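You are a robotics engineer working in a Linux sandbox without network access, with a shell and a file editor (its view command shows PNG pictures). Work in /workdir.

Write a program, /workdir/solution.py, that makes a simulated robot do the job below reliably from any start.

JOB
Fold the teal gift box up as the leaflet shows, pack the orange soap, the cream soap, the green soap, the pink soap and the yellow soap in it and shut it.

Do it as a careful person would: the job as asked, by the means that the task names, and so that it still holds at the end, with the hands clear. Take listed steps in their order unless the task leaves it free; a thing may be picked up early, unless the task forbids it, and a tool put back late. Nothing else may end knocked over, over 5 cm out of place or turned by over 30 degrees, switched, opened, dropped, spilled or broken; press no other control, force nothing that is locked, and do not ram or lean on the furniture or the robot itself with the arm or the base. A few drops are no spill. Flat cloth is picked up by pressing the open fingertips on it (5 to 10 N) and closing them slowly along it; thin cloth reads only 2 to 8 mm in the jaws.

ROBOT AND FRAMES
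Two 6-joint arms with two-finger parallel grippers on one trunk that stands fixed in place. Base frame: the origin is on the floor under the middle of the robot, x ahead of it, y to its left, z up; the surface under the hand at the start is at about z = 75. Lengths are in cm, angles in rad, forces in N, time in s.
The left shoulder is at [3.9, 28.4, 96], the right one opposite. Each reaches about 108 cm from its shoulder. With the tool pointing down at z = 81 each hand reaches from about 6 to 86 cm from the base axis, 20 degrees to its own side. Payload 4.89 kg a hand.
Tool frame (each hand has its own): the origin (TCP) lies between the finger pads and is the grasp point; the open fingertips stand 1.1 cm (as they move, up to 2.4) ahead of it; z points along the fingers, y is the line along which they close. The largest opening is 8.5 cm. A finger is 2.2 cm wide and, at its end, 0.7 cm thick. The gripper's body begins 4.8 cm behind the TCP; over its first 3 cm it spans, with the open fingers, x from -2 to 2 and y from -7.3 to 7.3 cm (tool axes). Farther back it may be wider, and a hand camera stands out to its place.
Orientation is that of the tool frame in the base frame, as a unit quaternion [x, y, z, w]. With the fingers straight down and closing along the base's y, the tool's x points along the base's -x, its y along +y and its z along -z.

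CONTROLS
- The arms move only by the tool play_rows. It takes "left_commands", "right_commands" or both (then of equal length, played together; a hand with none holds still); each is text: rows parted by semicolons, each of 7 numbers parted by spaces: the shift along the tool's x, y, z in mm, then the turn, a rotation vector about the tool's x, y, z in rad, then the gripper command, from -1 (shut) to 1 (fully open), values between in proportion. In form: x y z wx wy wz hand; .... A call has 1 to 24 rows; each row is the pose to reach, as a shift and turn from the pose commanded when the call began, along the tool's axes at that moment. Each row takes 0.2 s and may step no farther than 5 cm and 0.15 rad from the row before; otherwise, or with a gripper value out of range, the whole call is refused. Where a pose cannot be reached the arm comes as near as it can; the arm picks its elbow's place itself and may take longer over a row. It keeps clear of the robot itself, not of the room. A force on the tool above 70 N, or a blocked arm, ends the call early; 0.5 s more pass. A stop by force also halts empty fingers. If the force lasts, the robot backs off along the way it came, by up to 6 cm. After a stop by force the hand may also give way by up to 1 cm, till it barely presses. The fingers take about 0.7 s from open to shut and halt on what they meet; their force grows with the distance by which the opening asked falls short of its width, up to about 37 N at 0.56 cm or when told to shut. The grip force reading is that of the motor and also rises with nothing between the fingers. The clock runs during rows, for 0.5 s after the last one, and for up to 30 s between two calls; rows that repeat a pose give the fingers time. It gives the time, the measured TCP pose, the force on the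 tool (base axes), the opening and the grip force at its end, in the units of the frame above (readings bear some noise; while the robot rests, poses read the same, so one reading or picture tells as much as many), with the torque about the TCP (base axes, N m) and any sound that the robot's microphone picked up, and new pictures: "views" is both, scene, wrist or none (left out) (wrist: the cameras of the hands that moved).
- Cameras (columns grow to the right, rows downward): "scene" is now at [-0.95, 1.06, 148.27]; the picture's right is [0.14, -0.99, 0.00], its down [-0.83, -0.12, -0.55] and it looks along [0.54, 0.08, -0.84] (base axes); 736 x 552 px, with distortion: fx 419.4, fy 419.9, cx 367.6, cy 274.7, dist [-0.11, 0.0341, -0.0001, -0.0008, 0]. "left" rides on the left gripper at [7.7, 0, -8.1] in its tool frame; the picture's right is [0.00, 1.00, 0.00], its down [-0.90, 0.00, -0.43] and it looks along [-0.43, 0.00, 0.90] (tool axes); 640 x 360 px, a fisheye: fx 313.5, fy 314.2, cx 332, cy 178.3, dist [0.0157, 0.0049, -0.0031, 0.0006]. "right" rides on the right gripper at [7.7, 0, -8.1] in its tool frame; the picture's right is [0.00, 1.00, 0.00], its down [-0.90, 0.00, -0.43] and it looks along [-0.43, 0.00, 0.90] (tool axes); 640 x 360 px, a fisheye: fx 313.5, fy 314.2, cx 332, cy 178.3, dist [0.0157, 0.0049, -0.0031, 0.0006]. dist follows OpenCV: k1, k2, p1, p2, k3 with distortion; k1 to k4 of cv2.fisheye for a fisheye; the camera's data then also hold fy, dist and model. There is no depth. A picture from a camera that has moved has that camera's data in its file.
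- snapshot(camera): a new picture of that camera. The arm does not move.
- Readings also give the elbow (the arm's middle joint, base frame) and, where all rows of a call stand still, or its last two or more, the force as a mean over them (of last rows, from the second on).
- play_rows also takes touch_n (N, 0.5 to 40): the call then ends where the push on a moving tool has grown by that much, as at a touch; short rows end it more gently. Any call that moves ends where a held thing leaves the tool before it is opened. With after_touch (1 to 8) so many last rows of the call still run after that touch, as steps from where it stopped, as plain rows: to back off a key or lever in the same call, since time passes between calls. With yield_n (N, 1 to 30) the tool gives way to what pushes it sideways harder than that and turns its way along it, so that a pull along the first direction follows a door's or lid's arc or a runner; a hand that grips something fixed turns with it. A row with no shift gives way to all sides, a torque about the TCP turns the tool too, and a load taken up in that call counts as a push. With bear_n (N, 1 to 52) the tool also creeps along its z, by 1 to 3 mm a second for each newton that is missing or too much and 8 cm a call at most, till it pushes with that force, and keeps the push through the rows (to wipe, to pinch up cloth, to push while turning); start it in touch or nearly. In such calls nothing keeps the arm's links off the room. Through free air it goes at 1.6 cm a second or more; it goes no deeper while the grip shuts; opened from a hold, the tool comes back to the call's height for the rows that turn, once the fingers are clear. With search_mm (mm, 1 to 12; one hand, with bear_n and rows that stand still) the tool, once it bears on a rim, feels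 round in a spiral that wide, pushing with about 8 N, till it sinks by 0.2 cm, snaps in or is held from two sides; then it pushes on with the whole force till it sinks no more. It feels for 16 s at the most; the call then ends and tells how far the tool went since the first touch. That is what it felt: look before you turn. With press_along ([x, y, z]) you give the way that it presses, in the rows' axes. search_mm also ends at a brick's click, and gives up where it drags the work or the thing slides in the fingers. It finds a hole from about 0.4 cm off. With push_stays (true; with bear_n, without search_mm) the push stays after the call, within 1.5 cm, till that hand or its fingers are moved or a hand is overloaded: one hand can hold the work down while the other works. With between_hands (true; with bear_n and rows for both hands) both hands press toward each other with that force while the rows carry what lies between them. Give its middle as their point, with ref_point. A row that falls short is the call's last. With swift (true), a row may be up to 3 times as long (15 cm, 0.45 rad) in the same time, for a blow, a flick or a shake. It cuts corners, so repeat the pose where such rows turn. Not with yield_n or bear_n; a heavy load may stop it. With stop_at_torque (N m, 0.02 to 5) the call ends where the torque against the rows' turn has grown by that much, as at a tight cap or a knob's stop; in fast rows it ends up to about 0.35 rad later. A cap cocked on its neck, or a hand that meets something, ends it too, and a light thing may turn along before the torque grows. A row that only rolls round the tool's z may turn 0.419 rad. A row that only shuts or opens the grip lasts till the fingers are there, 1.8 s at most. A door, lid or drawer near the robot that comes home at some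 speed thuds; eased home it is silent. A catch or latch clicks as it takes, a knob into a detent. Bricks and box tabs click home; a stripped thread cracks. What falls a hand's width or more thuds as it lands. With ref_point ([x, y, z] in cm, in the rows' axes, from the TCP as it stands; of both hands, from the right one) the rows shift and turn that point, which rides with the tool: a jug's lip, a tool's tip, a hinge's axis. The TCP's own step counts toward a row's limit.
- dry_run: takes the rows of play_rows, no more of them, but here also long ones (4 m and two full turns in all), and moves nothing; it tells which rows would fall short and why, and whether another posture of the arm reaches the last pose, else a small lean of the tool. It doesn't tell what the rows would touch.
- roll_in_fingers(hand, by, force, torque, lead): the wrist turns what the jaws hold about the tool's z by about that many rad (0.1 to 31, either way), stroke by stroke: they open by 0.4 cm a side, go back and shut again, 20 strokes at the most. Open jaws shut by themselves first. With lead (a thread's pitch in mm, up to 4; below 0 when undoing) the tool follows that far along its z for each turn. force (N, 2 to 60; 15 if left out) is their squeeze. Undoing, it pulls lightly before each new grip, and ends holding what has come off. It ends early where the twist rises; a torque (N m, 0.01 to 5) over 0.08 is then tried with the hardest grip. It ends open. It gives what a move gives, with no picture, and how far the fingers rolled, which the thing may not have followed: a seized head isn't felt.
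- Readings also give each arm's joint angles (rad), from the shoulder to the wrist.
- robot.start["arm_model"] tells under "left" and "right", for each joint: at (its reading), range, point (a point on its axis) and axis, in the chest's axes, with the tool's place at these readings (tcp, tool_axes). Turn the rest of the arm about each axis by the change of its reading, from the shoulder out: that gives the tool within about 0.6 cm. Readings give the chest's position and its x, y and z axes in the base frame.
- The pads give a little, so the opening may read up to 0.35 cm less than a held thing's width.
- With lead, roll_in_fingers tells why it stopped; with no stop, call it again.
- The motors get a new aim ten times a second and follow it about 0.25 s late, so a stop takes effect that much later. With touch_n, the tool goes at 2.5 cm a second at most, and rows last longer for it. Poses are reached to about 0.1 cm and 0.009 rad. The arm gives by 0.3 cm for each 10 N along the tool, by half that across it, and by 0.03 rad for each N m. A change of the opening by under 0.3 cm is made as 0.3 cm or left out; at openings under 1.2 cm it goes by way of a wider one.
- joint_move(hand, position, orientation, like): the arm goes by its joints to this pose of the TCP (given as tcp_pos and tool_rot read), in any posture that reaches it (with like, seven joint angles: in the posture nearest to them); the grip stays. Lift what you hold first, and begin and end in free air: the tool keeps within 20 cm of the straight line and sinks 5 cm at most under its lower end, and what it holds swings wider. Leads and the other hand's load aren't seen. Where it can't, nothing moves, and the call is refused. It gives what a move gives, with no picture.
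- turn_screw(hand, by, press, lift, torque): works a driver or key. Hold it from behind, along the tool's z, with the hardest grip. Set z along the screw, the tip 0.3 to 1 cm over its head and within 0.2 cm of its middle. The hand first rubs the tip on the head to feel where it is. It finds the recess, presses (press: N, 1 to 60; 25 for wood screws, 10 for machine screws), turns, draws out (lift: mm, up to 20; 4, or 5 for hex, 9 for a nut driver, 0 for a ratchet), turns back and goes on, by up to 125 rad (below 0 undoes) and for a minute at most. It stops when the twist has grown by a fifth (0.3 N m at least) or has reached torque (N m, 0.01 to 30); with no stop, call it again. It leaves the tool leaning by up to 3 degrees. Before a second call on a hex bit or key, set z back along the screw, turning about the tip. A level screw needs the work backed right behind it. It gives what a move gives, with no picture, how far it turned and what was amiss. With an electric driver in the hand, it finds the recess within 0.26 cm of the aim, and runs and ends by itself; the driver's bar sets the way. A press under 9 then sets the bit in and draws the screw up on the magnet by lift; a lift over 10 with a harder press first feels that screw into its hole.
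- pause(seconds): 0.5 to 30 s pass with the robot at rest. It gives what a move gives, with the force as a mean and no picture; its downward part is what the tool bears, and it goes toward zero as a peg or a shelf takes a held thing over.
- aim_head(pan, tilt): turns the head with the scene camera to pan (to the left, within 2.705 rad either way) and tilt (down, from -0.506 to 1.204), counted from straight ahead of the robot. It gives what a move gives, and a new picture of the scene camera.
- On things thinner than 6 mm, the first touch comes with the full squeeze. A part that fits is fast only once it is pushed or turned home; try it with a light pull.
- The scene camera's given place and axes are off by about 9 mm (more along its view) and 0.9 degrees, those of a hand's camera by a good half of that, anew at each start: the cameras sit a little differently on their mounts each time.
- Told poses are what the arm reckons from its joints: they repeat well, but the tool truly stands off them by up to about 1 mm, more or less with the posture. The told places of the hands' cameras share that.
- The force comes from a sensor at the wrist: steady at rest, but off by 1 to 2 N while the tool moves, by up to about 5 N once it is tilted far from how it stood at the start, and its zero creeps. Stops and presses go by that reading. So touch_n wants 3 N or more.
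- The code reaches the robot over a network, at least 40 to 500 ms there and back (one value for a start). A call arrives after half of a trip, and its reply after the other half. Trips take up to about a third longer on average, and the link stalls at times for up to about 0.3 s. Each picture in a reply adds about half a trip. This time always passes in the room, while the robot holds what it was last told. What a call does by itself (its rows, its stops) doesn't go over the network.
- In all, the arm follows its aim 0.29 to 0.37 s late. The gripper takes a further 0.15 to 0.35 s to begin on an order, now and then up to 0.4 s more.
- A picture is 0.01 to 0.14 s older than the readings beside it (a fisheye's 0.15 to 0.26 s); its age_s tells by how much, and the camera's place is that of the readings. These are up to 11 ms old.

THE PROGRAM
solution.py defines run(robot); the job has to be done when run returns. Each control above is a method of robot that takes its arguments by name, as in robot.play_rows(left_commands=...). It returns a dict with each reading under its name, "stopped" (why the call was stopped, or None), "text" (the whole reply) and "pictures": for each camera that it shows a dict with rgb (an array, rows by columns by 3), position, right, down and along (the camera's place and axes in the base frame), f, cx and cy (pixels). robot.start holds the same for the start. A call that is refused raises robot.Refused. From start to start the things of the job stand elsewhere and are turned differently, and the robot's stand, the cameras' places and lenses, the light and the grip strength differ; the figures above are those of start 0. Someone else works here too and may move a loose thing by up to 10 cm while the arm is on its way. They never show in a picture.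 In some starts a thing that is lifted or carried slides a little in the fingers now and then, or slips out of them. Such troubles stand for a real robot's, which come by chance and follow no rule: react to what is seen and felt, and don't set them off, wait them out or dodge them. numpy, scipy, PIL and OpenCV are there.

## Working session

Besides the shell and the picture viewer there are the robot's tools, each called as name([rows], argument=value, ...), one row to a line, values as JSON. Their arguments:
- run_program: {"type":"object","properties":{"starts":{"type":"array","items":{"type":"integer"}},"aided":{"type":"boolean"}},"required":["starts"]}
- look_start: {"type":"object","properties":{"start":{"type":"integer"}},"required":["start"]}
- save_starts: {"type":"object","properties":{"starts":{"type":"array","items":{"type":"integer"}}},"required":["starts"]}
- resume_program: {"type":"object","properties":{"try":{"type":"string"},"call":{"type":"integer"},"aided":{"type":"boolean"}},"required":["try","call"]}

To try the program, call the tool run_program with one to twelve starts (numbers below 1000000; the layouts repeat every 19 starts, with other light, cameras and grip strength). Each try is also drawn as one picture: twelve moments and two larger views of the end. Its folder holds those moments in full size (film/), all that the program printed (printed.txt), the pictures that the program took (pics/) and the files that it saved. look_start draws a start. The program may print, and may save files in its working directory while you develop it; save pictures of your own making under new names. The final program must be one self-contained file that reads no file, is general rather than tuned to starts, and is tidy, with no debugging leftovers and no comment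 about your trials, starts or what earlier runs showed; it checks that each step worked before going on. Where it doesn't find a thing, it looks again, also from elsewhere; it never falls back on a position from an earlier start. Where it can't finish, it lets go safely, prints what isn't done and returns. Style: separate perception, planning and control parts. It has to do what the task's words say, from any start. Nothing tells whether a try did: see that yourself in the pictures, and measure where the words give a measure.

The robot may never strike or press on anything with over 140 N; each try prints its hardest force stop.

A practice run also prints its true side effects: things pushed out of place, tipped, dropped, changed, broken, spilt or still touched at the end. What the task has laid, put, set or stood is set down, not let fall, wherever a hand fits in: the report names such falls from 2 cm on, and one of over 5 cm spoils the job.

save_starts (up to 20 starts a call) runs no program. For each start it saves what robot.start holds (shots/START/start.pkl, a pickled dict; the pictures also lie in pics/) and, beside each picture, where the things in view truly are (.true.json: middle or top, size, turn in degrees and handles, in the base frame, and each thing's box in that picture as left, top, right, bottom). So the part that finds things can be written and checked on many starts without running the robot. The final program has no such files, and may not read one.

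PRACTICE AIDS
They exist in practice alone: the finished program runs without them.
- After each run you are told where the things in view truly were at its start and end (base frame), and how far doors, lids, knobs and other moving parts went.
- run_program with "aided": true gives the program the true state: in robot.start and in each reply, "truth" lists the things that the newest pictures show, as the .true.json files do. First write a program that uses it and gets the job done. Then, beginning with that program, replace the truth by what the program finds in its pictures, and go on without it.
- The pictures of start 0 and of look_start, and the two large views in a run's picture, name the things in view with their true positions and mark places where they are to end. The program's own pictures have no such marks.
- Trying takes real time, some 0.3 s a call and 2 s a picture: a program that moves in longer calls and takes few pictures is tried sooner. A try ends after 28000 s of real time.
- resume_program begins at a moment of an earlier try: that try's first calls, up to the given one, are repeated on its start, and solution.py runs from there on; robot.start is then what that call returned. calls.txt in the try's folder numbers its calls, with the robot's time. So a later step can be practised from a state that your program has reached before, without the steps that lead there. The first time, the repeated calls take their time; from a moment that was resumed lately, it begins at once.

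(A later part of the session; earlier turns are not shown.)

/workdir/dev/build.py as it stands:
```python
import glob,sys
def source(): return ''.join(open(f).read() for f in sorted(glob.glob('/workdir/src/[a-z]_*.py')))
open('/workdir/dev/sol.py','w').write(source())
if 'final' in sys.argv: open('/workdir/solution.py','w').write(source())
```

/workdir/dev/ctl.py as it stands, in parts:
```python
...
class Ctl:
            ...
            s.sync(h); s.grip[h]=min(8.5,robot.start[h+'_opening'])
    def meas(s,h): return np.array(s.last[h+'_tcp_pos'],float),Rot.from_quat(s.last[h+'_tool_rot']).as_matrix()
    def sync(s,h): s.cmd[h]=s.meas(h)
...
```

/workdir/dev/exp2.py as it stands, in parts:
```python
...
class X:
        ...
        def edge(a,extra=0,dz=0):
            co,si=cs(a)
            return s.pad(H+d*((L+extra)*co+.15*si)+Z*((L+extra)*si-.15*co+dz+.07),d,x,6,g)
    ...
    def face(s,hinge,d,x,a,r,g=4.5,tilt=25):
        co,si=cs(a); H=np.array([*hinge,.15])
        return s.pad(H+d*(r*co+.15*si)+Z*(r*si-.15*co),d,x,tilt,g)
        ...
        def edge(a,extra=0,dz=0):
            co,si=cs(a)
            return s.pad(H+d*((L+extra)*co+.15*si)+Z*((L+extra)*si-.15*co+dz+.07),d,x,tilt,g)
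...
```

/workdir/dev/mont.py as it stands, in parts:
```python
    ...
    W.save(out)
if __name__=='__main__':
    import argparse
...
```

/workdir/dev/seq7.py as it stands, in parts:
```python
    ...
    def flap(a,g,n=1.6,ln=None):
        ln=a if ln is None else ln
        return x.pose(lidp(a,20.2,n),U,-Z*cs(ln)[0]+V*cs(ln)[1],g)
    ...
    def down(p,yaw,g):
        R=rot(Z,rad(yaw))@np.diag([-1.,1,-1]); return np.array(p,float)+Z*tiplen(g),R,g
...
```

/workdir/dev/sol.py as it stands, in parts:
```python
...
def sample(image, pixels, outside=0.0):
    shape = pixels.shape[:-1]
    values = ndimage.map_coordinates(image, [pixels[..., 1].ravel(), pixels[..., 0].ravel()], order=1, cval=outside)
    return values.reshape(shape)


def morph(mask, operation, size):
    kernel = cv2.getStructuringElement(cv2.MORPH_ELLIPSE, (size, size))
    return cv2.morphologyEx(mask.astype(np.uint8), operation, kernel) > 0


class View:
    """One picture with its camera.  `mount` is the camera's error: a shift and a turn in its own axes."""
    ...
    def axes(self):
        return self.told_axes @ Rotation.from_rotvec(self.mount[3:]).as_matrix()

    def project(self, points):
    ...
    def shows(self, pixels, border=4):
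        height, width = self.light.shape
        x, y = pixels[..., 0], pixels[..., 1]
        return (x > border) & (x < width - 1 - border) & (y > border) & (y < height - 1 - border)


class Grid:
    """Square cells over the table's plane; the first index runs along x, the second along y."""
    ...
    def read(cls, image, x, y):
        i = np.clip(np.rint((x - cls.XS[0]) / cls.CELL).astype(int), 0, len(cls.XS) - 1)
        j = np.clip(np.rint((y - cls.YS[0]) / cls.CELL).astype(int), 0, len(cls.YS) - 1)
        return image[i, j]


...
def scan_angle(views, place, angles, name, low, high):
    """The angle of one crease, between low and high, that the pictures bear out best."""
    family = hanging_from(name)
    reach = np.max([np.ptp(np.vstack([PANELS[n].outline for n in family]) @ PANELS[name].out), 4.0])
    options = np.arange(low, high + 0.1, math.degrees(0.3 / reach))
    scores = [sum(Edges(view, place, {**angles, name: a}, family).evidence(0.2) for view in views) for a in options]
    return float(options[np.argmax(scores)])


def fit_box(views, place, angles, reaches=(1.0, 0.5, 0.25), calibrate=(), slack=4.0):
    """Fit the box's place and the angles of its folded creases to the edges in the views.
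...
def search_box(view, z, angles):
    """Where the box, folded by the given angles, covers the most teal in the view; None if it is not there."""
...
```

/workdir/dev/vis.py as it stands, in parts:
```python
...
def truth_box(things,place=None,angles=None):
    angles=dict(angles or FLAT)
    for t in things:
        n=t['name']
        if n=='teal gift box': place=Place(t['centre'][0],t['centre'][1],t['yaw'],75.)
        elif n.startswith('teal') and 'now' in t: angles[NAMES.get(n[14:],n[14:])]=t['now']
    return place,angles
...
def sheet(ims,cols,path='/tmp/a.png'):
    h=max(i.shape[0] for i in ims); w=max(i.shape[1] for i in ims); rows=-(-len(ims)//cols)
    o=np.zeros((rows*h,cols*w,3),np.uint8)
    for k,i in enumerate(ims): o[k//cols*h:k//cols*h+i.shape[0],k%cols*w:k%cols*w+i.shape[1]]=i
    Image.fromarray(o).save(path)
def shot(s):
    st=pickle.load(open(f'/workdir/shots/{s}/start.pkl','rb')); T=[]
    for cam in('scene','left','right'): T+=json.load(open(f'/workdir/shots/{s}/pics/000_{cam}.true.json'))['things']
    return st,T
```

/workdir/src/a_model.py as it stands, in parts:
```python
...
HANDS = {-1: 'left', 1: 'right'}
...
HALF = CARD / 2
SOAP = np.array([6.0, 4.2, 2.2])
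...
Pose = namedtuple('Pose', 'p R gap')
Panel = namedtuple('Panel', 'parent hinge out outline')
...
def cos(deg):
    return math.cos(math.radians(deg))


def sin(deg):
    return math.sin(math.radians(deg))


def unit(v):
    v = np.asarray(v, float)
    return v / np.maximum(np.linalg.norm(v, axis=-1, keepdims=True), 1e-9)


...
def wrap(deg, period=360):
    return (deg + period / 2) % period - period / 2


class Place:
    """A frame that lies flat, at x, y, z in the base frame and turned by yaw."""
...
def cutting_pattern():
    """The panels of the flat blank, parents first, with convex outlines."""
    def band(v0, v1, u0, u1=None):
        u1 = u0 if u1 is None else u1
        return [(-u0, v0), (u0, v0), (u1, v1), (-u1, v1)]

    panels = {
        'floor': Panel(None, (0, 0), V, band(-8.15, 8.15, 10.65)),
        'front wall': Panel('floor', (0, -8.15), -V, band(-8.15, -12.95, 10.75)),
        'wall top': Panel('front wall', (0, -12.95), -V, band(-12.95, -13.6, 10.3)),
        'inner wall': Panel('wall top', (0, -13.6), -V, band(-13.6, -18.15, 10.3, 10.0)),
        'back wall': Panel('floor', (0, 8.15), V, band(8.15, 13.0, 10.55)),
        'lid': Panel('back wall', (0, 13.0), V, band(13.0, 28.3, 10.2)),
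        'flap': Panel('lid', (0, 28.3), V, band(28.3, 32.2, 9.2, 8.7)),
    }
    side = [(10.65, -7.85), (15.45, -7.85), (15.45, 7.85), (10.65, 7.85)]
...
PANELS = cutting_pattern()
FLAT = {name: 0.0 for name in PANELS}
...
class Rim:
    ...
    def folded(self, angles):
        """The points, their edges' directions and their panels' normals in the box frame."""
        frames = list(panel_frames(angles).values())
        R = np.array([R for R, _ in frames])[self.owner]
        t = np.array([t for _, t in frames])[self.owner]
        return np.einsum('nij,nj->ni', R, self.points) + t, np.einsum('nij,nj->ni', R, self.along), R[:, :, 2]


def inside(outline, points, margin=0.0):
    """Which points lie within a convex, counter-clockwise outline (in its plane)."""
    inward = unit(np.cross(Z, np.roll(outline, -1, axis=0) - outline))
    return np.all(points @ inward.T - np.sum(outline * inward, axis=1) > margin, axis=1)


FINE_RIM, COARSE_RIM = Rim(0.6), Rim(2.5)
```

```bash
cd /workdir/src; python3 - <<'E'
s=open('a_model.py').read()
s=s.replace("'floor': Panel(None, (0, 0), V, band(-8.15, 8.15, 10.65)),","'floor': Panel(None, (0, 8.15), -V, band(-8.15, 8.15, 10.65)),")
s=s.replace('''"""The panels of the flat blank, parents first, with convex outlines."""''','''"""The panels of the flat blank, parents first.  The floor's own angle tips the tray about its back edge."""''')
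open('a_model.py','w').write(s)
E
cat > c_things.py <<'E'


# ---- the soaps ----------------------------------------------------------------------------------------

Soap = namedtuple('Soap', 'place size misfit')

# Ranges of log(red / green) and log(blue / green), in the order of packing.
SOAP_COLOURS = {
    'orange': ((0.42, 1.4), (-3.0, -0.55)),
    'cream': ((-0.02, 0.15), (-0.32, -0.09)),
    'green': ((-1.4, -0.22), (-3.0, -0.42)),
    'pink': ((0.28, 1.2), (-0.1, 0.45)),
    'yellow': ((0.03, 0.38), (-3.5, -0.95)),
}


def cuboid_edges():
    """Points on the edges of a unit cube that stands on the origin, with the two faces that meet there."""
    points, faces = [], []
    for a, b, c in ((U, V, Z), (V, Z, U), (Z, U, V)):
        for i in (-1, 1):
            for j in (-1, 1):
                for k in np.linspace(-0.36, 0.36, 7):
                    points.append((i * a + j * b + Z) / 2 + k * c)
                    faces.append((i * a, j * b))
    return np.array(points), np.array(faces)


CUBE_POINTS, CUBE_FACES = cuboid_edges()


def fit_soap(view, blob, size, z, slack):
    """Fit the outline of a block of the given size, resting at about height z, to a blob of the picture."""
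    depth = (ndimage.distance_transform_edt(~blob) - ndimage.distance_transform_edt(blob)).astype(np.float32)
    depth = cv2.GaussianBlur(depth, (0, 0), 1.0)
    dark = morph(view.light < 0.25 * np.median(view.light[blob]) + 16, cv2.MORPH_OPEN, 7)
    clear = 1 - morph(dark, cv2.MORPH_DILATE, 9).astype(np.float32)
    cells = Grid.points(z + size[2] / 2)
    covered = cells[sample(blob.astype(np.float32), view.project(cells)) > 0.5]
    if not 0.4 < len(covered) * Grid.CELL ** 2 / (SOAP[0] * SOAP[1]) < 2.4:
        return None
    middle = covered.mean(axis=0)
    scale = view.data['f'] / np.linalg.norm(middle - view.origin)

    def outline(state):
        place = Place(*state)
        sight = place.local(view.origin) - CUBE_POINTS * size
        return np.prod(np.einsum('nij,nj->ni', CUBE_FACES, sight), axis=1) < 0

    def misfit(state, chosen):
        pixels = view.project(Place(*state).points(CUBE_POINTS[chosen] * size))
        return sample(depth, pixels) / scale, sample(clear, pixels) * view.shows(pixels)

    best = None
    for yaw in (0, 45, 90, 135):
        state = np.array([middle[0], middle[1], yaw, z])
        spread = np.array([2.0, 2.0, 30.0, slack])
        for tolerance in (1.0, 1.0, 0.6, 0.6, 0.4, 0.3, 0.2, 0.2, 0.2):
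            chosen = outline(state)
            miss, seen = misfit(state, chosen)
            slopes = np.column_stack([(misfit(state + d, chosen)[0] - miss) / 0.02 for d in np.diag(spread * 0.02)])
            weight = 30 * seen / (1 + (miss / tolerance) ** 2) ** 2
            pull = np.array([0, 0, 0, (state[3] - z) / slack])
            state = state - spread * np.linalg.solve(slopes.T @ (slopes * weight[:, None]) + np.eye(4),
                                                     slopes.T @ (miss * weight) + pull)
        miss, seen = misfit(state, outline(state))
        cost = np.sum(seen * np.minimum(abs(miss), 0.6)) / max(seen.sum(), 1)
        if seen.mean() > 0.45 and (best is None or cost < best.misfit):
            best = Soap(Place(*state), size, cost)
    return best


def find_soap(view, colour, z, sizes=(SOAP,), slack=0.4):
    """All blocks of that colour in the view, the best fitting first."""
    (red_low, red_high), (blue_low, blue_high) = SOAP_COLOURS[colour]
    mask = (view.red > red_low) & (view.red < red_high) & (view.blue > blue_low) & (view.blue < blue_high)
    if colour == 'cream':
        mask &= view.light > 0.62 * np.median(view.light[view.wood]) if view.wood.any() else view.light > 70
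    grain = 3 if view.camera == 'scene' else 5
    mask = morph(morph(mask, cv2.MORPH_OPEN, grain - 2), cv2.MORPH_CLOSE, grain)
    labels, _ = ndimage.label(morph(ndimage.binary_fill_holes(mask), cv2.MORPH_OPEN, grain + 2))
    areas = np.bincount(labels.ravel())
    fits = [fit_soap(view, labels == label, size, z, slack)
            for label in np.argsort(-areas)[:14] if label and areas[label] > 60 for size in sizes]
    return sorted((fit for fit in fits if fit and fit.misfit < 0.3), key=lambda fit: fit.misfit)


def find_soaps(view, z):
    """The five soaps as one group: of each colour the block that is nearest to the others."""
    found = {colour: find_soap(view, colour, z, slack=0.05) for colour in SOAP_COLOURS}
    firsts = [fits[0].place.origin for fits in found.values() if fits]
    if not firsts:
        return {}
    middle = np.median(firsts, axis=0)
    nearest = {colour: min(fits, key=lambda fit: np.linalg.norm(fit.place.origin - middle))
               for colour, fits in found.items() if fits}
    return {colour: fit for colour, fit in nearest.items() if np.linalg.norm(fit.place.origin - middle) < 30}


# ---- the table ----------------------------------------------------------------------------------------

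class Table:
    """Where the table's top is, and how far each point is from the low and the tall things on it."""
    LOW, TALL = 3.0, 27.0

    def __init__(self, view, blank, soaps, arms):
        """`arms` are the balls that cover the robot's own arms, which hide a part of the table."""
        cells = Grid.points(blank.z)
        pixels = view.project(cells)
        local = blank.local(cells).reshape(-1, 3)
        under = np.any([inside(panel.outline, local, -1.0) for panel in PANELS.values()], axis=0)
        under = under.reshape(cells.shape[:2])
        wood = morph(sample(view.wood.astype(np.float32), pixels) > 0.4, cv2.MORPH_OPEN, 5)
        labels, _ = ndimage.label(morph(wood | under, cv2.MORPH_CLOSE, 5))
        bare = labels == np.bincount(labels[under]).argmax()
        hull = cv2.convexHull(np.argwhere(bare & wood & ~under)[:, ::-1].astype(np.int32))
        top = cv2.fillConvexPoly(np.zeros(bare.shape, np.uint8), hull, 1) > 0
        rays = unit(cells - view.origin)
        hidden = ~view.shows(pixels)
        for centre, radius in arms:
            hidden |= np.linalg.norm(np.cross(rays, centre - view.origin), axis=-1) < radius + 2.5
        before = np.cumsum(top, axis=0) == 0
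        before[np.flatnonzero(top.any(axis=1))[0] + round(4 / Grid.CELL):, ~top.any(axis=0)] = False
        taken = ~(bare | before | hidden | morph(~top, cv2.MORPH_DILATE, 5) & morph(before, cv2.MORPH_DILATE, 9))
        (x, y), (length, width), yaw = cv2.minAreaRect(np.float32([soap.place.origin[:2] for soap in soaps]))
        board = np.all(abs(Place(x, y, yaw, 0).local(cells)[..., :2]) < (length / 2 + 7.5, width / 2 + 7.5), axis=-1)
        self.z = blank.z
        self.low = self.distance(morph(taken & board, cv2.MORPH_DILATE, 3))
        self.tall = self.distance(morph(taken & ~board, cv2.MORPH_OPEN, 7))
        self.edge = self.distance(~top) - 1.0

    @staticmethod
    def distance(mask):
        return (ndimage.distance_transform_edt(~mask) - ndimage.distance_transform_edt(mask)) * Grid.CELL

    def clearance(self, points):
        x, y, height = points[..., 0], points[..., 1], points[..., 2] - self.z
        gaps = []
        for image, top in ((self.low, self.LOW), (self.tall, self.TALL)):
            aside, above = Grid.read(image, x, y), height - top
            gaps.append(np.where(above > 0, np.hypot(np.maximum(aside, 0), above), np.maximum(aside, above)))
        return np.minimum(*gaps)

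    def support(self, points):
        return Grid.read(self.edge, points[..., 0], points[..., 1])
E
cat > d_planning.py <<'E'


# ======================================================================================================
# Planning: paths of the hands, all in the box frame
# ======================================================================================================

FINGER_WIDTH, FINGER_THICKNESS = 2.2, 0.7
WALL = 4.85
SPOTS = ((-6.2, 3.2, 90), (0.0, 3.2, 90), (6.2, 3.2, 90), (-3.9, -3.1, 0), (3.9, -3.1, 0))


def fingertip_lead(gap):
    """How far the fingertips stand ahead of the TCP."""
    return math.sqrt(5.75 ** 2 - (3.7 - (8.5 - gap) / 2) ** 2) - 3.34


def tip_pose(tip, x, z=-Z, gap=0.0):
    """The middle between the fingertips is at `tip`; x and z are the tool's axes."""
    z = unit(z)
    x = unit(x - np.dot(x, z) * z)
    return Pose(np.asarray(tip, float) - z * fingertip_lead(gap), np.column_stack([x, np.cross(z, x), z]), gap)


def pad_pose(tip, out, x, lean, gap):
    """The end of the pad on the side `out` is at `tip`, and the hand leans to that side."""
    pose = tip_pose(tip, x, -Z * cos(lean) - out * sin(lean), gap)
    return shifted(pose, -pose.R[:, 1] * np.sign(pose.R[:, 1] @ out) * gap / 2)


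def shifted(pose, by):
    return pose._replace(p=pose.p + by)


def resting(side, v=0.0, height=14.0):
    """Beside the box and above it, with the camera looking along it."""
    return tip_pose((side * 14, v, height), -V, gap=4.5)


def holding(u, v, away, lean, height):
    """Shut fingers over a point of the card, leaning away from the work."""
    away = unit(away)
    return tip_pose((u, v, height + FINGER_WIDTH / 2 * sin(lean)), away, -Z * cos(lean) - away * sin(lean))


class Crease:
    """A crease of a panel that lies flat, worked with the outer pad of a half open hand."""

    def __init__(self, hinge, out, x, length):
        self.hinge, self.out, self.x, self.length = np.array([*hinge, HALF]), out, x, length

    def point(self, angle, radius):
        """On the panel's outer face."""
        along, outer = self.out * cos(angle) + Z * sin(angle), self.out * sin(angle) - Z * cos(angle)
        return self.hinge + along * radius + outer * HALF

    def at_edge(self, angle, away, height):
        return pad_pose(self.point(angle, self.length + away) + Z * (height + 0.07), self.out, self.x, 6, 4.5)

    def at_face(self, angle, radius=None):
        radius = radius or self.length - 0.9
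        return pad_pose(self.point(angle, radius), self.out, self.x, np.interp(angle, [90, 150], [25, 0]), 3.2)

    def wedge(self, height=0.4):
        """The pad slips under the lifted edge."""
        return [pad_pose(self.hinge + self.out * (self.length + away) + Z * (z - HALF), self.out, self.x, 25, 3.2)
                for away, z in ((1.2, 1.2), (0.6, height), (-0.7, height))]

    def arc(self, start, end, radius=None):
        return [self.at_face(a, radius) for a in np.linspace(start, end, max(2, round(abs(end - start) / 10) + 1))]


SIDES = {s: Crease((s * 10.65, 0), s * U, -V, 4.8) for s in HANDS}
WINGS = {s: Crease((s * 10.2, 22.3), s * U, -V, 3.85) for s in HANDS}
FLAP = Crease((3, 28.3), V, U, 3.9)
INNER_WALL = Crease((0, -13.25), -V, U, 4.9)
FRONT = Crease((0, -8.15), -V, U, 10.0)
BACK = Crease((3, 8.15), V, U, 24.05)


def at_ear(side, end, angle):
    """Shut fingers against the outer face of an ear that is turned in by the angle."""
    along = end * V * cos(angle) - side * U * sin(angle)
    outer = end * V * sin(angle) + side * U * cos(angle)
    tip = np.array([side * 10.65, end * 7.85, np.interp(angle, [0, 110], [0.7, 2.2])]) + 4.0 * along
    tip += outer * (HALF + FINGER_WIDTH / 2 * abs(outer[0]) + 0.75 * abs(outer[1]))
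    return tip_pose(tip, side * U, -Z - side * U * np.interp(angle, [0, 90], [0.14, 0]))


def knuckle(v, z, lean):
    """The inner corner of the shut fingertips is at v, z in front of the box."""
    return shifted(pad_pose((0, v, z), -V, U, lean, 0.0), 0.72 * (-V * cos(lean) - Z * sin(lean)))


def raising_front():
    return [knuckle(-8.3 - 7.6 * cos(a), HALF + 7.6 * sin(a), 25) for a in np.linspace(20, 88, 10)]


def rolling_front():
    """Push the inner wall over the ears, open the hand astride the wall and draw the inner wall down."""
    def over(angle, radius):
        return -8.0 + radius * sin(angle) - 0.3 * cos(angle), 5.0 + radius * cos(angle) + 0.3 * sin(angle)

    path = [knuckle(*over(a, np.interp(a, [0, 50], [2.9, 4.0])), np.interp(a, [0, 75], [25, 11]))
            for a in np.linspace(10, 75, 8)] * 1
    path += [path[-1]] * 3
    for gap in np.linspace(0.6, 4.8, 8):
        path += [pad_pose((0, *over(75, 3.5)), V, U, -11, gap)] * 2
    path += [path[-1]] * 3
    for a in (90, 105, 120, 135, 150):
        v, z = -7.5 + 3.3 * sin(a) - HALF * cos(a), 4.95 + 3.3 * cos(a) + HALF * sin(a)
        gap = v + 8.3 + np.interp(a, [90, 135, 180], [0.4, 0, -0.3])
        path += [pad_pose((0, v, z), V, U, -np.interp(a, [90, 150], [11, 0]), gap)] * 6
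    return path


def astride_front(v, z, gap):
    return tip_pose((0, v, z), U, gap=gap)


def pinching_front():
    steps = ((-7.0, 1.4, 2.6), (-7.0, 0.6, 2.6), (-7.3, 0.6, 2.0), (-7.5, 0.7, 1.6), (-7.7, 0.9, 1.2),
             (-7.8, 1.1, 0.8), (-7.8, 1.1, 0.0))
    return [astride_front(*step) for step in steps for _ in range(6)]


def behind(v, z, lean, u=3.0, deeper=0.0):
    """The side of the shut fingers faces the lid's outside, with their end at v, z."""
    along, across = -Z * cos(lean) - V * sin(lean), V * cos(lean) - Z * sin(lean)
    return tip_pose(np.array([u, v, z]) + across * FINGER_WIDTH / 2 + along * deeper, V, along)


def behind_back(angle, radius, lean, deeper=0.0):
    return behind(*BACK.point(angle, radius)[1:], lean, deeper=deeper)


def raising_back(start, end):
    """Raise the back wall; near upright the fingers go down to the wall itself."""
    low = [behind_back(a, 20.2, 30, 2.5) for a in np.arange(start, 56, 4.0)]
    return low + [behind_back(a, np.interp(a, [60, 88], [17.5, 7]), 30) for a in np.linspace(60, end, 10)]


def tilting_lid(start, end):
    """Raise the back wall by the lid, and bend the lid forward till it points at the angle `end`."""
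    low = [behind_back(a, np.interp(a, [45, 85], [20.2, 16]), 20, np.interp(a, [45, 70], [2.5, 0]))
           for a in np.linspace(start, 85, 10)]
    return low + [behind(8.15 + 10 * cos(a) + HALF * sin(a), 5 + 10 * sin(a) - HALF * cos(a),
                         np.interp(a, [90, 130], [20, 15])) for a in np.linspace(95, end, 4)]


def on_front_wall(v, z):
    """The left fingers stand on the front wall: they hold the tray and guide the flap."""
    return tip_pose((-3, v, z), -V, -Z * cos(8) + V * sin(8), 5.0)


def at_corner(side, tilt, fold, away=0.0, higher=0.0):
    """One finger behind the lid, which points at the angle `tilt`, the other behind the wing, turned by `fold`."""
    gap, reach = 4.5, 2.7
    wall = min(90, 47 + (tilt - 55) * 0.85)
    hinge = np.array([0, 8.15 + WALL * cos(wall), HALF + WALL * sin(wall)])
    along, inner = V * cos(tilt) + Z * sin(tilt), Z * cos(tilt) - V * sin(tilt)
    wing, wing_outer = side * U * cos(fold) + inner * sin(fold), side * U * sin(fold) - inner * cos(fold)
    on_wing = hinge + along * np.interp(tilt, [55, 90], [13.5, 12.5]) + side * U * 10.2 + wing * reach
    on_lid = on_wing - (inner * reach + along * np.interp(tilt, [90, 155], [0, 2.2])) * sin(fold)
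    on_lid = on_lid - side * U * math.sqrt(gap ** 2 - np.sum((on_lid - on_wing) ** 2))
    y = unit(on_wing - on_lid)
    z = -Z - side * U * 0.2 - V * np.interp(tilt, [55, 85, 110], [0.62, 0.3, 0.1])
    z = unit(z - (z @ y) * y)
    x = np.cross(y, z) * np.sign(np.cross(y, z) @ (side * U + V))

    def foremost(finger, direction):
        return max((finger * y * (gap / 2 + t) + x * k * FINGER_WIDTH / 2) @ direction
                   for t in (0, FINGER_THICKNESS) for k in (-1, 1))

    tip = (on_lid + on_wing) / 2 + x * FINGER_WIDTH / 2
    tip = tip + inner * (inner @ (on_lid - tip) - HALF - away - foremost(-1, inner))
    if fold > 30:
        tip = tip + side * U * (wing_outer @ (on_wing - tip) + HALF + foremost(1, -wing_outer)) / max(sin(fold), 0.7)
    return tip_pose(tip + Z * higher, -x, z, gap)


# ======================================================================================================
# Planning: where the box has to lie for each stage, and how it gets there
# ======================================================================================================

Stage = namedtuple('Stage', 'poses shapes footing')

TRAY = {**FLAT, 'front wall': 90.0, 'wall top': 90.0, 'inner wall': 90.0,
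        **{name: 90.0 for name in PANELS if name.endswith(('side', 'ear'))}}
OPEN_BOX = {**TRAY, 'back wall': 45.0, 'lid': 10.0, 'left wing': 50.0, 'right wing': 50.0, 'flap': 80.0}


def side_stage(s):
    poses = [(s, pose) for pose in (resting(s), SIDES[s].at_edge(0, 0.9, 0), *SIDES[s].wedge(), at_ear(s, 1, -40),
                                    at_ear(s, -1, -40), at_ear(s, 1, 60))]
    return Stage(poses + [(-s, holding(-3 * s, 0, -s * U, 20, 0)), (-s, resting(-s))], [FLAT],
                 [(s * 17, 0, 0), (s * 13, -13, 0), (0, -14, 0)])


def wing_stage(s):
    poses = [(s, pose) for pose in (resting(s, 22), WINGS[s].at_edge(0, 0.9, 0), *WINGS[s].wedge())]
    return Stage(poses + [(-s, holding(-3 * s, 22, -s * U, 20, 0))], [TRAY], [(s * 16, 22, 0), (0, -8, 0)])


def joined(*stages):
    return Stage(*[sum(parts, []) for parts in zip(*stages)])


FRONT_STAGE = Stage([(1, INNER_WALL.at_edge(0, 0.9, 0)), (1, FRONT.wedge()[0]), (1, knuckle(-20, 4, 25)),
                     (-1, holding(-3, 3, V - U, 20, 0)), (-1, resting(-1))], [FLAT], [(-1, -20, 0), (1, -20, 0)])
BACK_STAGE = Stage([(1, FLAP.at_edge(0, 0.9, 0)), (1, FLAP.wedge()[0]), (1, behind(32, 10, 25)),
                    (1, behind(30, 2.5, 30)), (-1, holding(-3, 0, (-1, -0.3, 0), 22, 0)),
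                    (-1, holding(-4, 20, -U - V, 25, 0)), (-1, on_front_wall(-12, 12))], [TRAY],
                   [(3, 34, 0), (-10, -8, 0), (10, -8, 0)])
SHUT_STAGE = Stage([(1, at_corner(1, 55, 0, 5, 1)), (-1, at_corner(-1, 90, 0, 3, 5)), (-1, at_corner(-1, 90, 0)),
                    *[(s, at_corner(s, 155, 95)) for s in HANDS], (-1, on_front_wall(-12, 12)), (-1, resting(-1, -4))],
                   [OPEN_BOX], [(u, -12, 0) for u in (-11, 11)])


class Arm:
    """The reach of one arm and the room that it takes up."""

    def __init__(self, model, chest):
        point, axis = np.array(model['point']), np.array(model['axis'])
        normal, tool_z = axis[1], np.array(model['tool_axes'])[2]

        def in_plane(v):
            return np.linalg.norm(v - normal * (v @ normal))

        wrist = point[6] + tool_z * ((point[5] - point[6]) @ tool_z)
        self.base = point[0] + chest
        self.upper, self.fore = in_plane(point[3] - point[1]), in_plane(point[4] - point[3])
        self.link, self.hand = in_plane(wrist - point[4]), np.linalg.norm(model['tcp'] - wrist)
        self.offset = (wrist - point[0]) @ normal * np.sign(np.cross(wrist - point[0], normal)[2])

    def joints(self, p, R):
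        """The wrist's middle, the joint before it and the normal of the arm's plane."""
        wrist = p - self.hand * R[..., 2]
        dx, dy = np.moveaxis((wrist - self.base)[..., :2], -1, 0)
        azimuth = np.arctan2(dy, dx) - np.arcsin(np.clip(self.offset / np.hypot(dx, dy), -1, 1))
        normal = np.stack([-np.sin(azimuth), np.cos(azimuth), np.zeros_like(azimuth)], axis=-1)
        return wrist, wrist - self.link * unit(np.cross(R[..., 2], normal)), normal

    def roll(self, p, R):
        wrist, joint, _ = self.joints(p, R)
        return np.degrees(np.arctan2(*[np.sum((joint - wrist) * R[..., k], axis=-1) for k in (1, 0)]))

    def leeway(self, p, R):
        """How far a pose is within the arm's limits, roughly in cm."""
        wrist, joint, _ = self.joints(p, R)
        stretch = np.sqrt(np.maximum(np.sum((joint - self.base) ** 2, axis=-1) - self.offset ** 2, 0))
        return np.min([self.upper + self.fore - 2 - stretch, np.linalg.norm((wrist - self.base)[..., :2], axis=-1) - 31,
                       (168 - abs(self.roll(p, R))) / 3], axis=0)

    def balls(self, p, R, gap):
        """Centres and radii of balls that cover the hand and the wrist."""
        wrist, joint, normal = self.joints(p, R)
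        parts = [((0, s * y, z), radius) for s in (-1, 1)
                 for y, z, radius in ((gap / 2, 1.3, 1.2), (gap / 2 + 0.8, -2.0, 1.5), (gap / 4 + 3.2, -6.0, 2.2))]
        parts += [((0, 0, -10), 4.5), ((7.7, 0, -9), 3.0), ((0, 0, -17), 5.0)]
        return [(p + R @ centre, radius) for centre, radius in parts] + [
            (wrist, 6.0), (joint, 6.0), (joint - self.offset * normal, 6.0)]

    def whole(self, pose, elbow):
        """Balls that cover the whole arm."""
        _, joint, normal = self.joints(pose.p, pose.R)
        shoulder = self.base + self.offset * normal
        links = ((self.base, shoulder), (shoulder, elbow + self.offset * normal), (elbow, joint - self.offset * normal))
        return self.balls(*pose) + [(a + (b - a) * k, 7.0) for a, b in links for k in np.linspace(0, 1, 9)]


class Layout:
    """Chooses places for the box on the table, and ways to slide it there."""
    XS, YS, YAWS = np.arange(24, 66, 1.5), np.arange(-15, 52, 1.5), np.arange(-180, 180, 5.0)
    AMPLE, ENOUGH = 3.0, 1.5

    def __init__(self, table, arms):
        self.table, self.arms = table, arms
        self.nodes = np.stack(np.meshgrid(self.XS, self.YS, self.YAWS, indexing='ij'), axis=-1).reshape(-1, 3)

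    def frames(self, nodes):
        R = Rotation.from_rotvec(np.radians(nodes[:, 2:]) * Z).as_matrix()
        return np.column_stack([nodes[:, :2], np.full(len(nodes), self.table.z)]), R

    def spread(self, nodes, points):
        origin, R = self.frames(nodes)
        return origin[:, None] + np.asarray(points, float) @ R.transpose(0, 2, 1)

    def card_margin(self, nodes, angles):
        return self.table.clearance(self.spread(nodes, COARSE_RIM.folded(angles)[0][COARSE_RIM.cut])).min(axis=1)

    def margin(self, nodes, stage):
        """The least room, in cm, that each of these places leaves for the stage."""
        origin, R = self.frames(nodes)
        margins = [self.card_margin(nodes, shape) for shape in stage.shapes]
        margins.append(self.table.support(self.spread(nodes, stage.footing)).min(axis=1))
        for side, pose in stage.poses:
            p, tool = origin + R @ pose.p, R @ pose.R
            margins.append(self.arms[side].leeway(p, tool))
            margins += [self.table.clearance(c) - radius for c, radius in self.arms[side].balls(p, tool, pose.gap)]
        return np.min(margins, axis=0)

    def best_place(self, stage, now):
        """The place for a stage and its margin; where the box lies now, if that will do."""
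        here = np.array([[now.x, now.y, wrap(now.yaw)]])
        nodes = np.vstack([here, self.nodes[abs(self.nodes[:, 2] + 95) <= 25]])
        margin = self.margin(nodes, stage)
        askew = abs(wrap(nodes[:, 2] + 90))
        if margin[0] >= min(self.ENOUGH, margin.max() - 0.5) and askew[0] < 22:
            return now, margin[0]
        way = np.hypot(*(nodes[:, :2] - here[0, :2]).T)
        best = np.argmax(np.minimum(margin, self.AMPLE) - 0.04 * askew - 0.02 * way - 0.01 * abs(nodes[:, 1]))
        return Place(*nodes[best], now.z), margin[best]

    def way(self, start, goal, angles):
        """Places through which the box can slide from start to goal, keeping clear of everything."""
        shape = (len(self.XS), len(self.YS), len(self.YAWS))
        middle = self.table.support(self.spread(self.nodes, [(0, 0, 0)]))[:, 0] - 6
        room = np.minimum(self.card_margin(self.nodes, angles), middle)
        toll = 1 + 4 * np.maximum(self.AMPLE - room, 0) ** 2 + 300 * np.maximum(0.5 - room, 0)
        index = np.arange(len(self.nodes)).reshape(shape)
        rows, columns, costs = [], [], []
        for step in np.array(list(np.ndindex(3, 3, 3)))[14:] - 1:
            other = np.roll(index, -step, axis=(0, 1, 2)).ravel()
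            near = np.hypot(*(self.nodes[other, :2] - self.nodes[:, :2]).T) < 3
            rows.append(index.ravel()[near])
            columns.append(other[near])
            costs.append(np.linalg.norm(step) * (toll + toll[other])[near])
        graph = sparse.csr_matrix((np.concatenate(costs), (np.concatenate(rows), np.concatenate(columns))),
                                  shape=(index.size, index.size))
        first, last = (np.argmin(np.hypot(*(self.nodes[:, :2] - (p.x, p.y)).T) + abs(wrap(self.nodes[:, 2] - p.yaw)))
                       for p in (start, goal))
        _, previous = dijkstra(graph, directed=False, indices=last, return_predecessors=True)
        chain = [first]
        while chain[-1] != last:
            chain.append(previous[chain[-1]])
        path = np.vstack([(start.x, start.y, start.yaw), self.nodes[chain[1:-1]], (goal.x, goal.y, goal.yaw)])
        path[:, 2] = np.degrees(np.unwrap(np.radians(path[:, 2])))
        path[1:-1] = (path[:-2] + path[1:-1] + path[2:]) / 3
        return [Place(*node, start.z) for node in path]
E
cd ..; cat > dev/t2.py <<'E'
from vis import *
import sol
ims=[]
def calib(v,tp):
    # scene mount from the true blank pose
    p=fit_box([v],search_box(v,75.,FLAT),FLAT,(2,1,.5,.3),calibrate=['scene']).place
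    from scipy.optimize import least_squares
    pts=COARSE_RIM.points; px=v.project(p.points(pts))
    def f(m): v.mount[:]=m; return np.concatenate([(v.project(tp.points(pts))-px).ravel()/.7,m/np.array([.9]*3+[.016]*3)])
    v.mount[:]=least_squares(f,np.zeros(6)).x
def setup(s):
    st,T=shot(s); tp,_=truth_box(T); v=View('scene',st['pictures']['scene'],np.zeros(6)); calib(v,tp)
    soaps=find_soaps(v,75.7)
    arms={k:Arm(st['arm_model'][h],np.array(st['chest position'])) for k,h in HANDS.items()}
    balls=sum([arms[k].whole(Pose(np.array(st[h+'_tcp_pos']),Rotation.from_quat(st[h+'_tool_rot']).as_matrix(),8.5),np.array(st[h+'_elbow'])) for k,h in HANDS.items()],[])
    return st,T,tp,v,soaps,arms,Table(v,tp,soaps.values(),balls)
if __name__=='__main__':
  for s in range(19):
    t=time.time(); st,T,tp,v,soaps,arms,tb=setup(s); TT={t['name']:t for t in T}
    print(s,' '.join('%s %.1f/%.0f/%.2f'%(c[0],np.hypot(*(f.place.origin[:2]-TT[c+' soap']['centre'][:2])),wrap(f.place.yaw-TT[c+' soap']['yaw'],180),f.misfit) for c,f in soaps.items()),'t %.1f'%(time.time()-t))
    px=v.project(Grid.points(75.)).astype(np.float32); im=cv2.remap(st['pictures']['scene']['rgb'],px[...,0],px[...,1],1).copy()
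    im[abs(tb.tall)<.6]=(255,0,0); im[abs(tb.low)<.6]=(255,255,0); im[abs(tb.edge)<.4]=(0,0,255)
    im[tb.tall<0]//=2
    im=np.ascontiguousarray(im[::-1,::-1]); cv2.putText(im,str(s),(150,20),0,.7,(255,255,255),2); ims.append(im)
  sheet(ims,4); print(vars(arms[1]),vars(arms[-1]))
E
python3 dev/build.py; cd dev; python3 t2.py
```

```text
0 o 0.5/-7/0.29 c 0.6/-1/0.24 g 0.4/1/0.14 p 0.2/0/0.09 y 0.5/5/0.28 t 3.4
1 c 0.1/-0/0.14 g 0.3/-2/0.14 p 0.2/-2/0.11 t 3.0
2 o 0.5/-6/0.25 c 0.5/4/0.19 g 0.4/-2/0.20 p 0.5/-1/0.08 t 2.9
3 c 0.4/-3/0.18 g 0.4/7/0.20 p 0.4/1/0.08 t 3.3
4 c 0.9/-1/0.11 g 0.7/-5/0.21 p 0.6/-2/0.10 t 3.0
5 o 0.6/-7/0.28 g 0.3/-1/0.21 p 0.2/-2/0.07 y 0.6/-9/0.27 t 3.4
6 g 0.3/5/0.17 p 0.1/1/0.08 t 3.6
7 c 0.8/0/0.17 g 0.5/-1/0.17 p 0.5/-0/0.11 t 2.9
8 c 0.4/-2/0.08 g 0.4/-10/0.24 p 0.4/-2/0.16 t 2.7
9 c 0.2/-0/0.10 g 0.2/-2/0.13 p 0.1/-1/0.08 y 0.4/-5/0.28 t 3.0
10 c 0.5/-3/0.12 g 0.5/-1/0.16 p 0.4/1/0.11 t 3.2
11 c 0.4/-1/0.11 g 0.6/-2/0.24 p 0.5/1/0.08 t 2.8
12 c 0.3/-0/0.09 g 0.5/1/0.20 p 0.3/-1/0.10 t 2.7
13 c 0.2/1/0.07 g 0.5/-4/0.25 p 0.4/-1/0.08 t 3.3
14 g 0.7/-1/0.11 p 0.6/1/0.07 t 2.9
15 o 0.5/4/0.19 c 0.3/-4/0.14 g 0.5/1/0.17 p 0.4/-2/0.10 y 0.7/2/0.23 t 3.1
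16 o 0.5/7/0.29 c 0.3/2/0.07 g 0.3/3/0.20 p 0.2/-2/0.11 t 3.1
17 c 27.3/35/0.28 g 0.4/3/0.16 p 0.2/-1/0.11 t 2.8
18 c 0.6/-1/0.13 g 0.5/1/0.13 p 0.4/-2/0.11 t 3.2
{'base': array([  5.99, -41.99,  96.  ]), 'upper': np.float64(42.4989319257975), 'fore': np.float64(39.20806131332742), 'link': np.float64(9.996705377513612), 'hand': np.float64(24.204810620327443), 'offset': np.float64(13.403905669093922)} {'base': array([ 5.99, 42.01, 96.  ]), 'upper': np.float64(42.501638954032614), 'fore': np.float64(39.19182160992828), 'link': np.float64(10.000643794420874), 'hand': np.float64(24.21109751956018), 'offset': np.float64(-13.40455100200845)}
```

View /tmp/a.png

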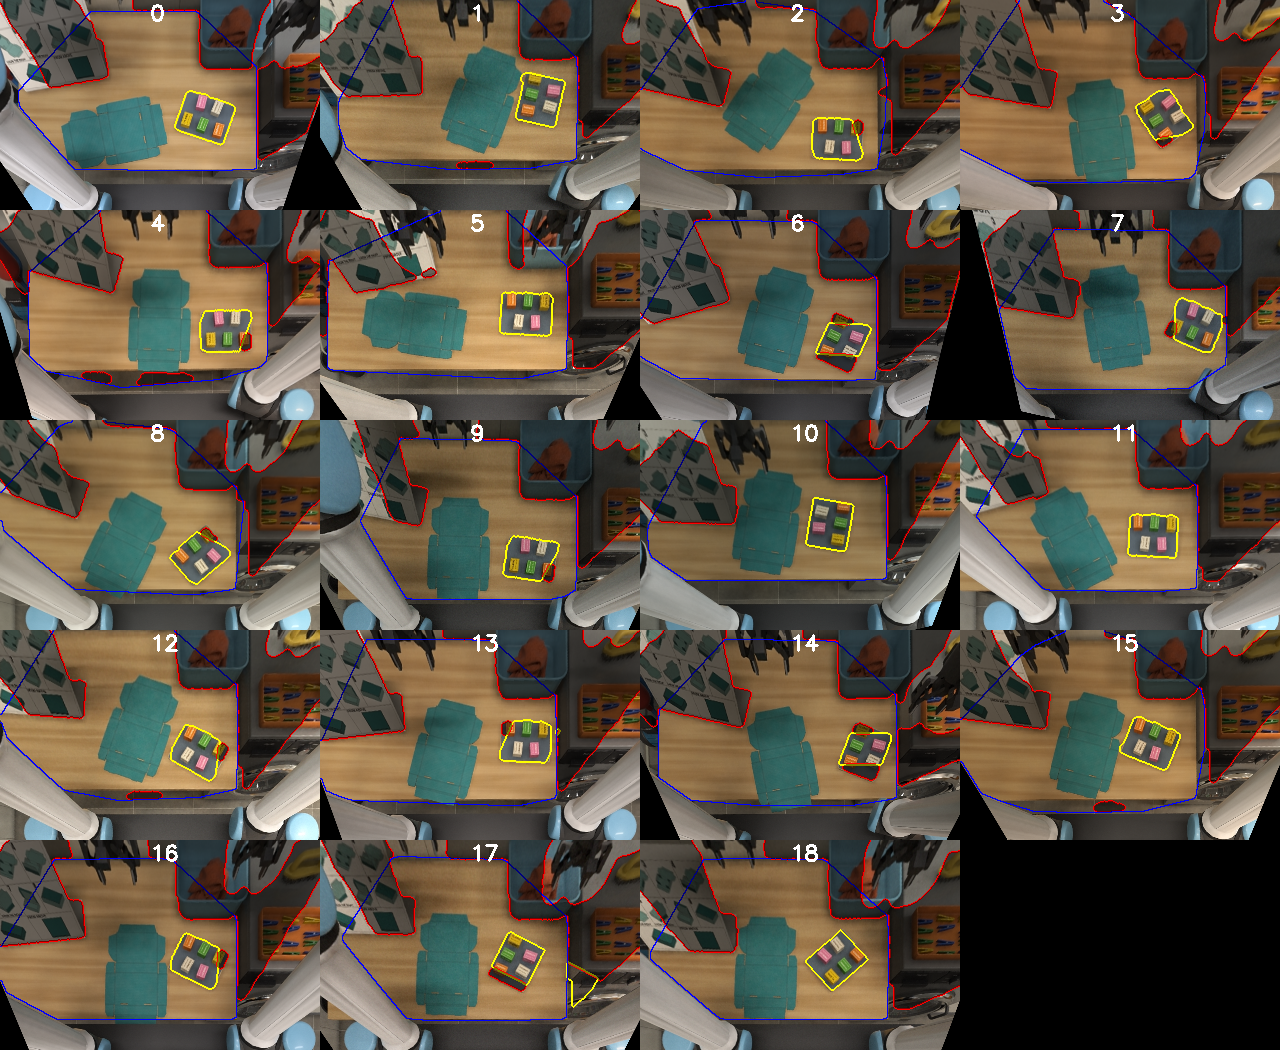

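```bash
cd /workdir/dev; cat > t3.py <<'E'
from t2 import *
ims=[]
for s in (1,4,7,14,17,6):
    st,T=shot(s); v=View('scene',st['pictures']['scene'],np.zeros(6)); tp,_=truth_box(T); calib(v,tp)
    TT={t['name']:t for t in T}; c=np.mean([TT[k+' soap']['centre'] for k in SOAP_COLOURS],0); x,y=v.project(c).astype(int)
    im=st['pictures']['scene']['rgb'][y-50:y+50,x-60:x+60]; m=np.zeros_like(im)
    for k,col in zip(SOAP_COLOURS,((255,128,0),(255,255,255),(0,255,0),(255,0,255),(255,255,0))):
        (a,b),(cc,d)=SOAP_COLOURS[k]; m[((v.red>a)&(v.red<b)&(v.blue>cc)&(v.blue<d))[y-50:y+50,x-60:x+60]]=col
    ims+=[cv2.resize(i,None,fx=3,fy=3,interpolation=0) for i in(im,m)]
    xs=np.arange(12,40,2.); P=np.stack([xs,xs*0+tp.y-20,xs*0+75],1); px=v.project(P)
    print(s,' '.join('%d:%.2f,%.2f,%d'%q for q in zip(xs,sample(v.red,px),sample(v.blue,px),sample(v.light,px))))
sheet(ims,4)
E
python3 t3.py
```

```text
1 12:0.00,-0.05,73 14:0.02,-0.03,69 16:0.01,-0.04,67 18:0.05,-0.13,111 20:0.07,-0.16,104 22:0.11,-0.18,79 24:0.10,-0.19,69 26:0.10,-0.27,60 28:0.13,-0.23,51 30:0.21,-0.41,123 32:0.17,-0.38,158 34:0.21,-0.41,145 36:0.23,-0.44,136 38:0.22,-0.41,141
4 12:0.06,-0.04,81 14:0.06,-0.04,78 16:0.06,-0.04,76 18:0.09,-0.09,91 20:0.13,-0.17,82 22:0.14,-0.19,73 24:0.15,-0.20,69 26:0.18,-0.22,58 28:0.18,-0.25,44 30:0.26,-0.41,104 32:0.22,-0.36,165 34:0.24,-0.38,158 36:0.25,-0.41,152 38:0.26,-0.41,149
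7 12:0.02,0.03,66 14:-0.02,0.01,62 16:-0.02,0.03,63 18:0.05,-0.13,69 20:0.19,-0.33,61 22:0.17,-0.32,134 24:0.18,-0.33,129 26:0.19,-0.37,124 28:0.20,-0.37,125 30:0.20,-0.36,124 32:0.20,-0.35,128 34:0.16,-0.31,144 36:0.16,-0.35,142 38:0.20,-0.38,127
14 12:0.04,-0.04,62 14:0.02,-0.05,60 16:0.05,-0.03,57 18:0.08,-0.12,64 20:0.12,-0.17,73 22:0.13,-0.20,64 24:0.14,-0.26,55 26:0.20,-0.38,139 28:0.20,-0.39,137 30:0.23,-0.41,130 32:0.25,-0.42,123 34:0.24,-0.42,126 36:0.25,-0.42,125 38:0.22,-0.40,133
17 12:0.03,-0.05,66 14:0.06,-0.04,64 16:0.05,-0.04,65 18:0.11,-0.17,70 20:0.26,-0.47,75 22:0.22,-0.37,147 24:0.23,-0.37,141 26:0.25,-0.40,135 28:0.25,-0.45,131 30:0.26,-0.43,130 32:0.24,-0.42,136 34:0.22,-0.37,147 36:0.22,-0.37,149 38:0.25,-0.42,133
6 12:0.01,0.03,64 14:0.00,0.03,62 16:0.02,0.03,60 18:0.08,-0.11,64 20:0.08,-0.13,63 22:0.09,-0.15,60 24:0.11,-0.22,53 26:0.18,-0.31,140 28:0.19,-0.32,136 30:0.21,-0.35,130 32:0.22,-0.37,124 34:0.23,-0.37,124 36:0.24,-0.38,116 38:0.20,-0.34,126
```

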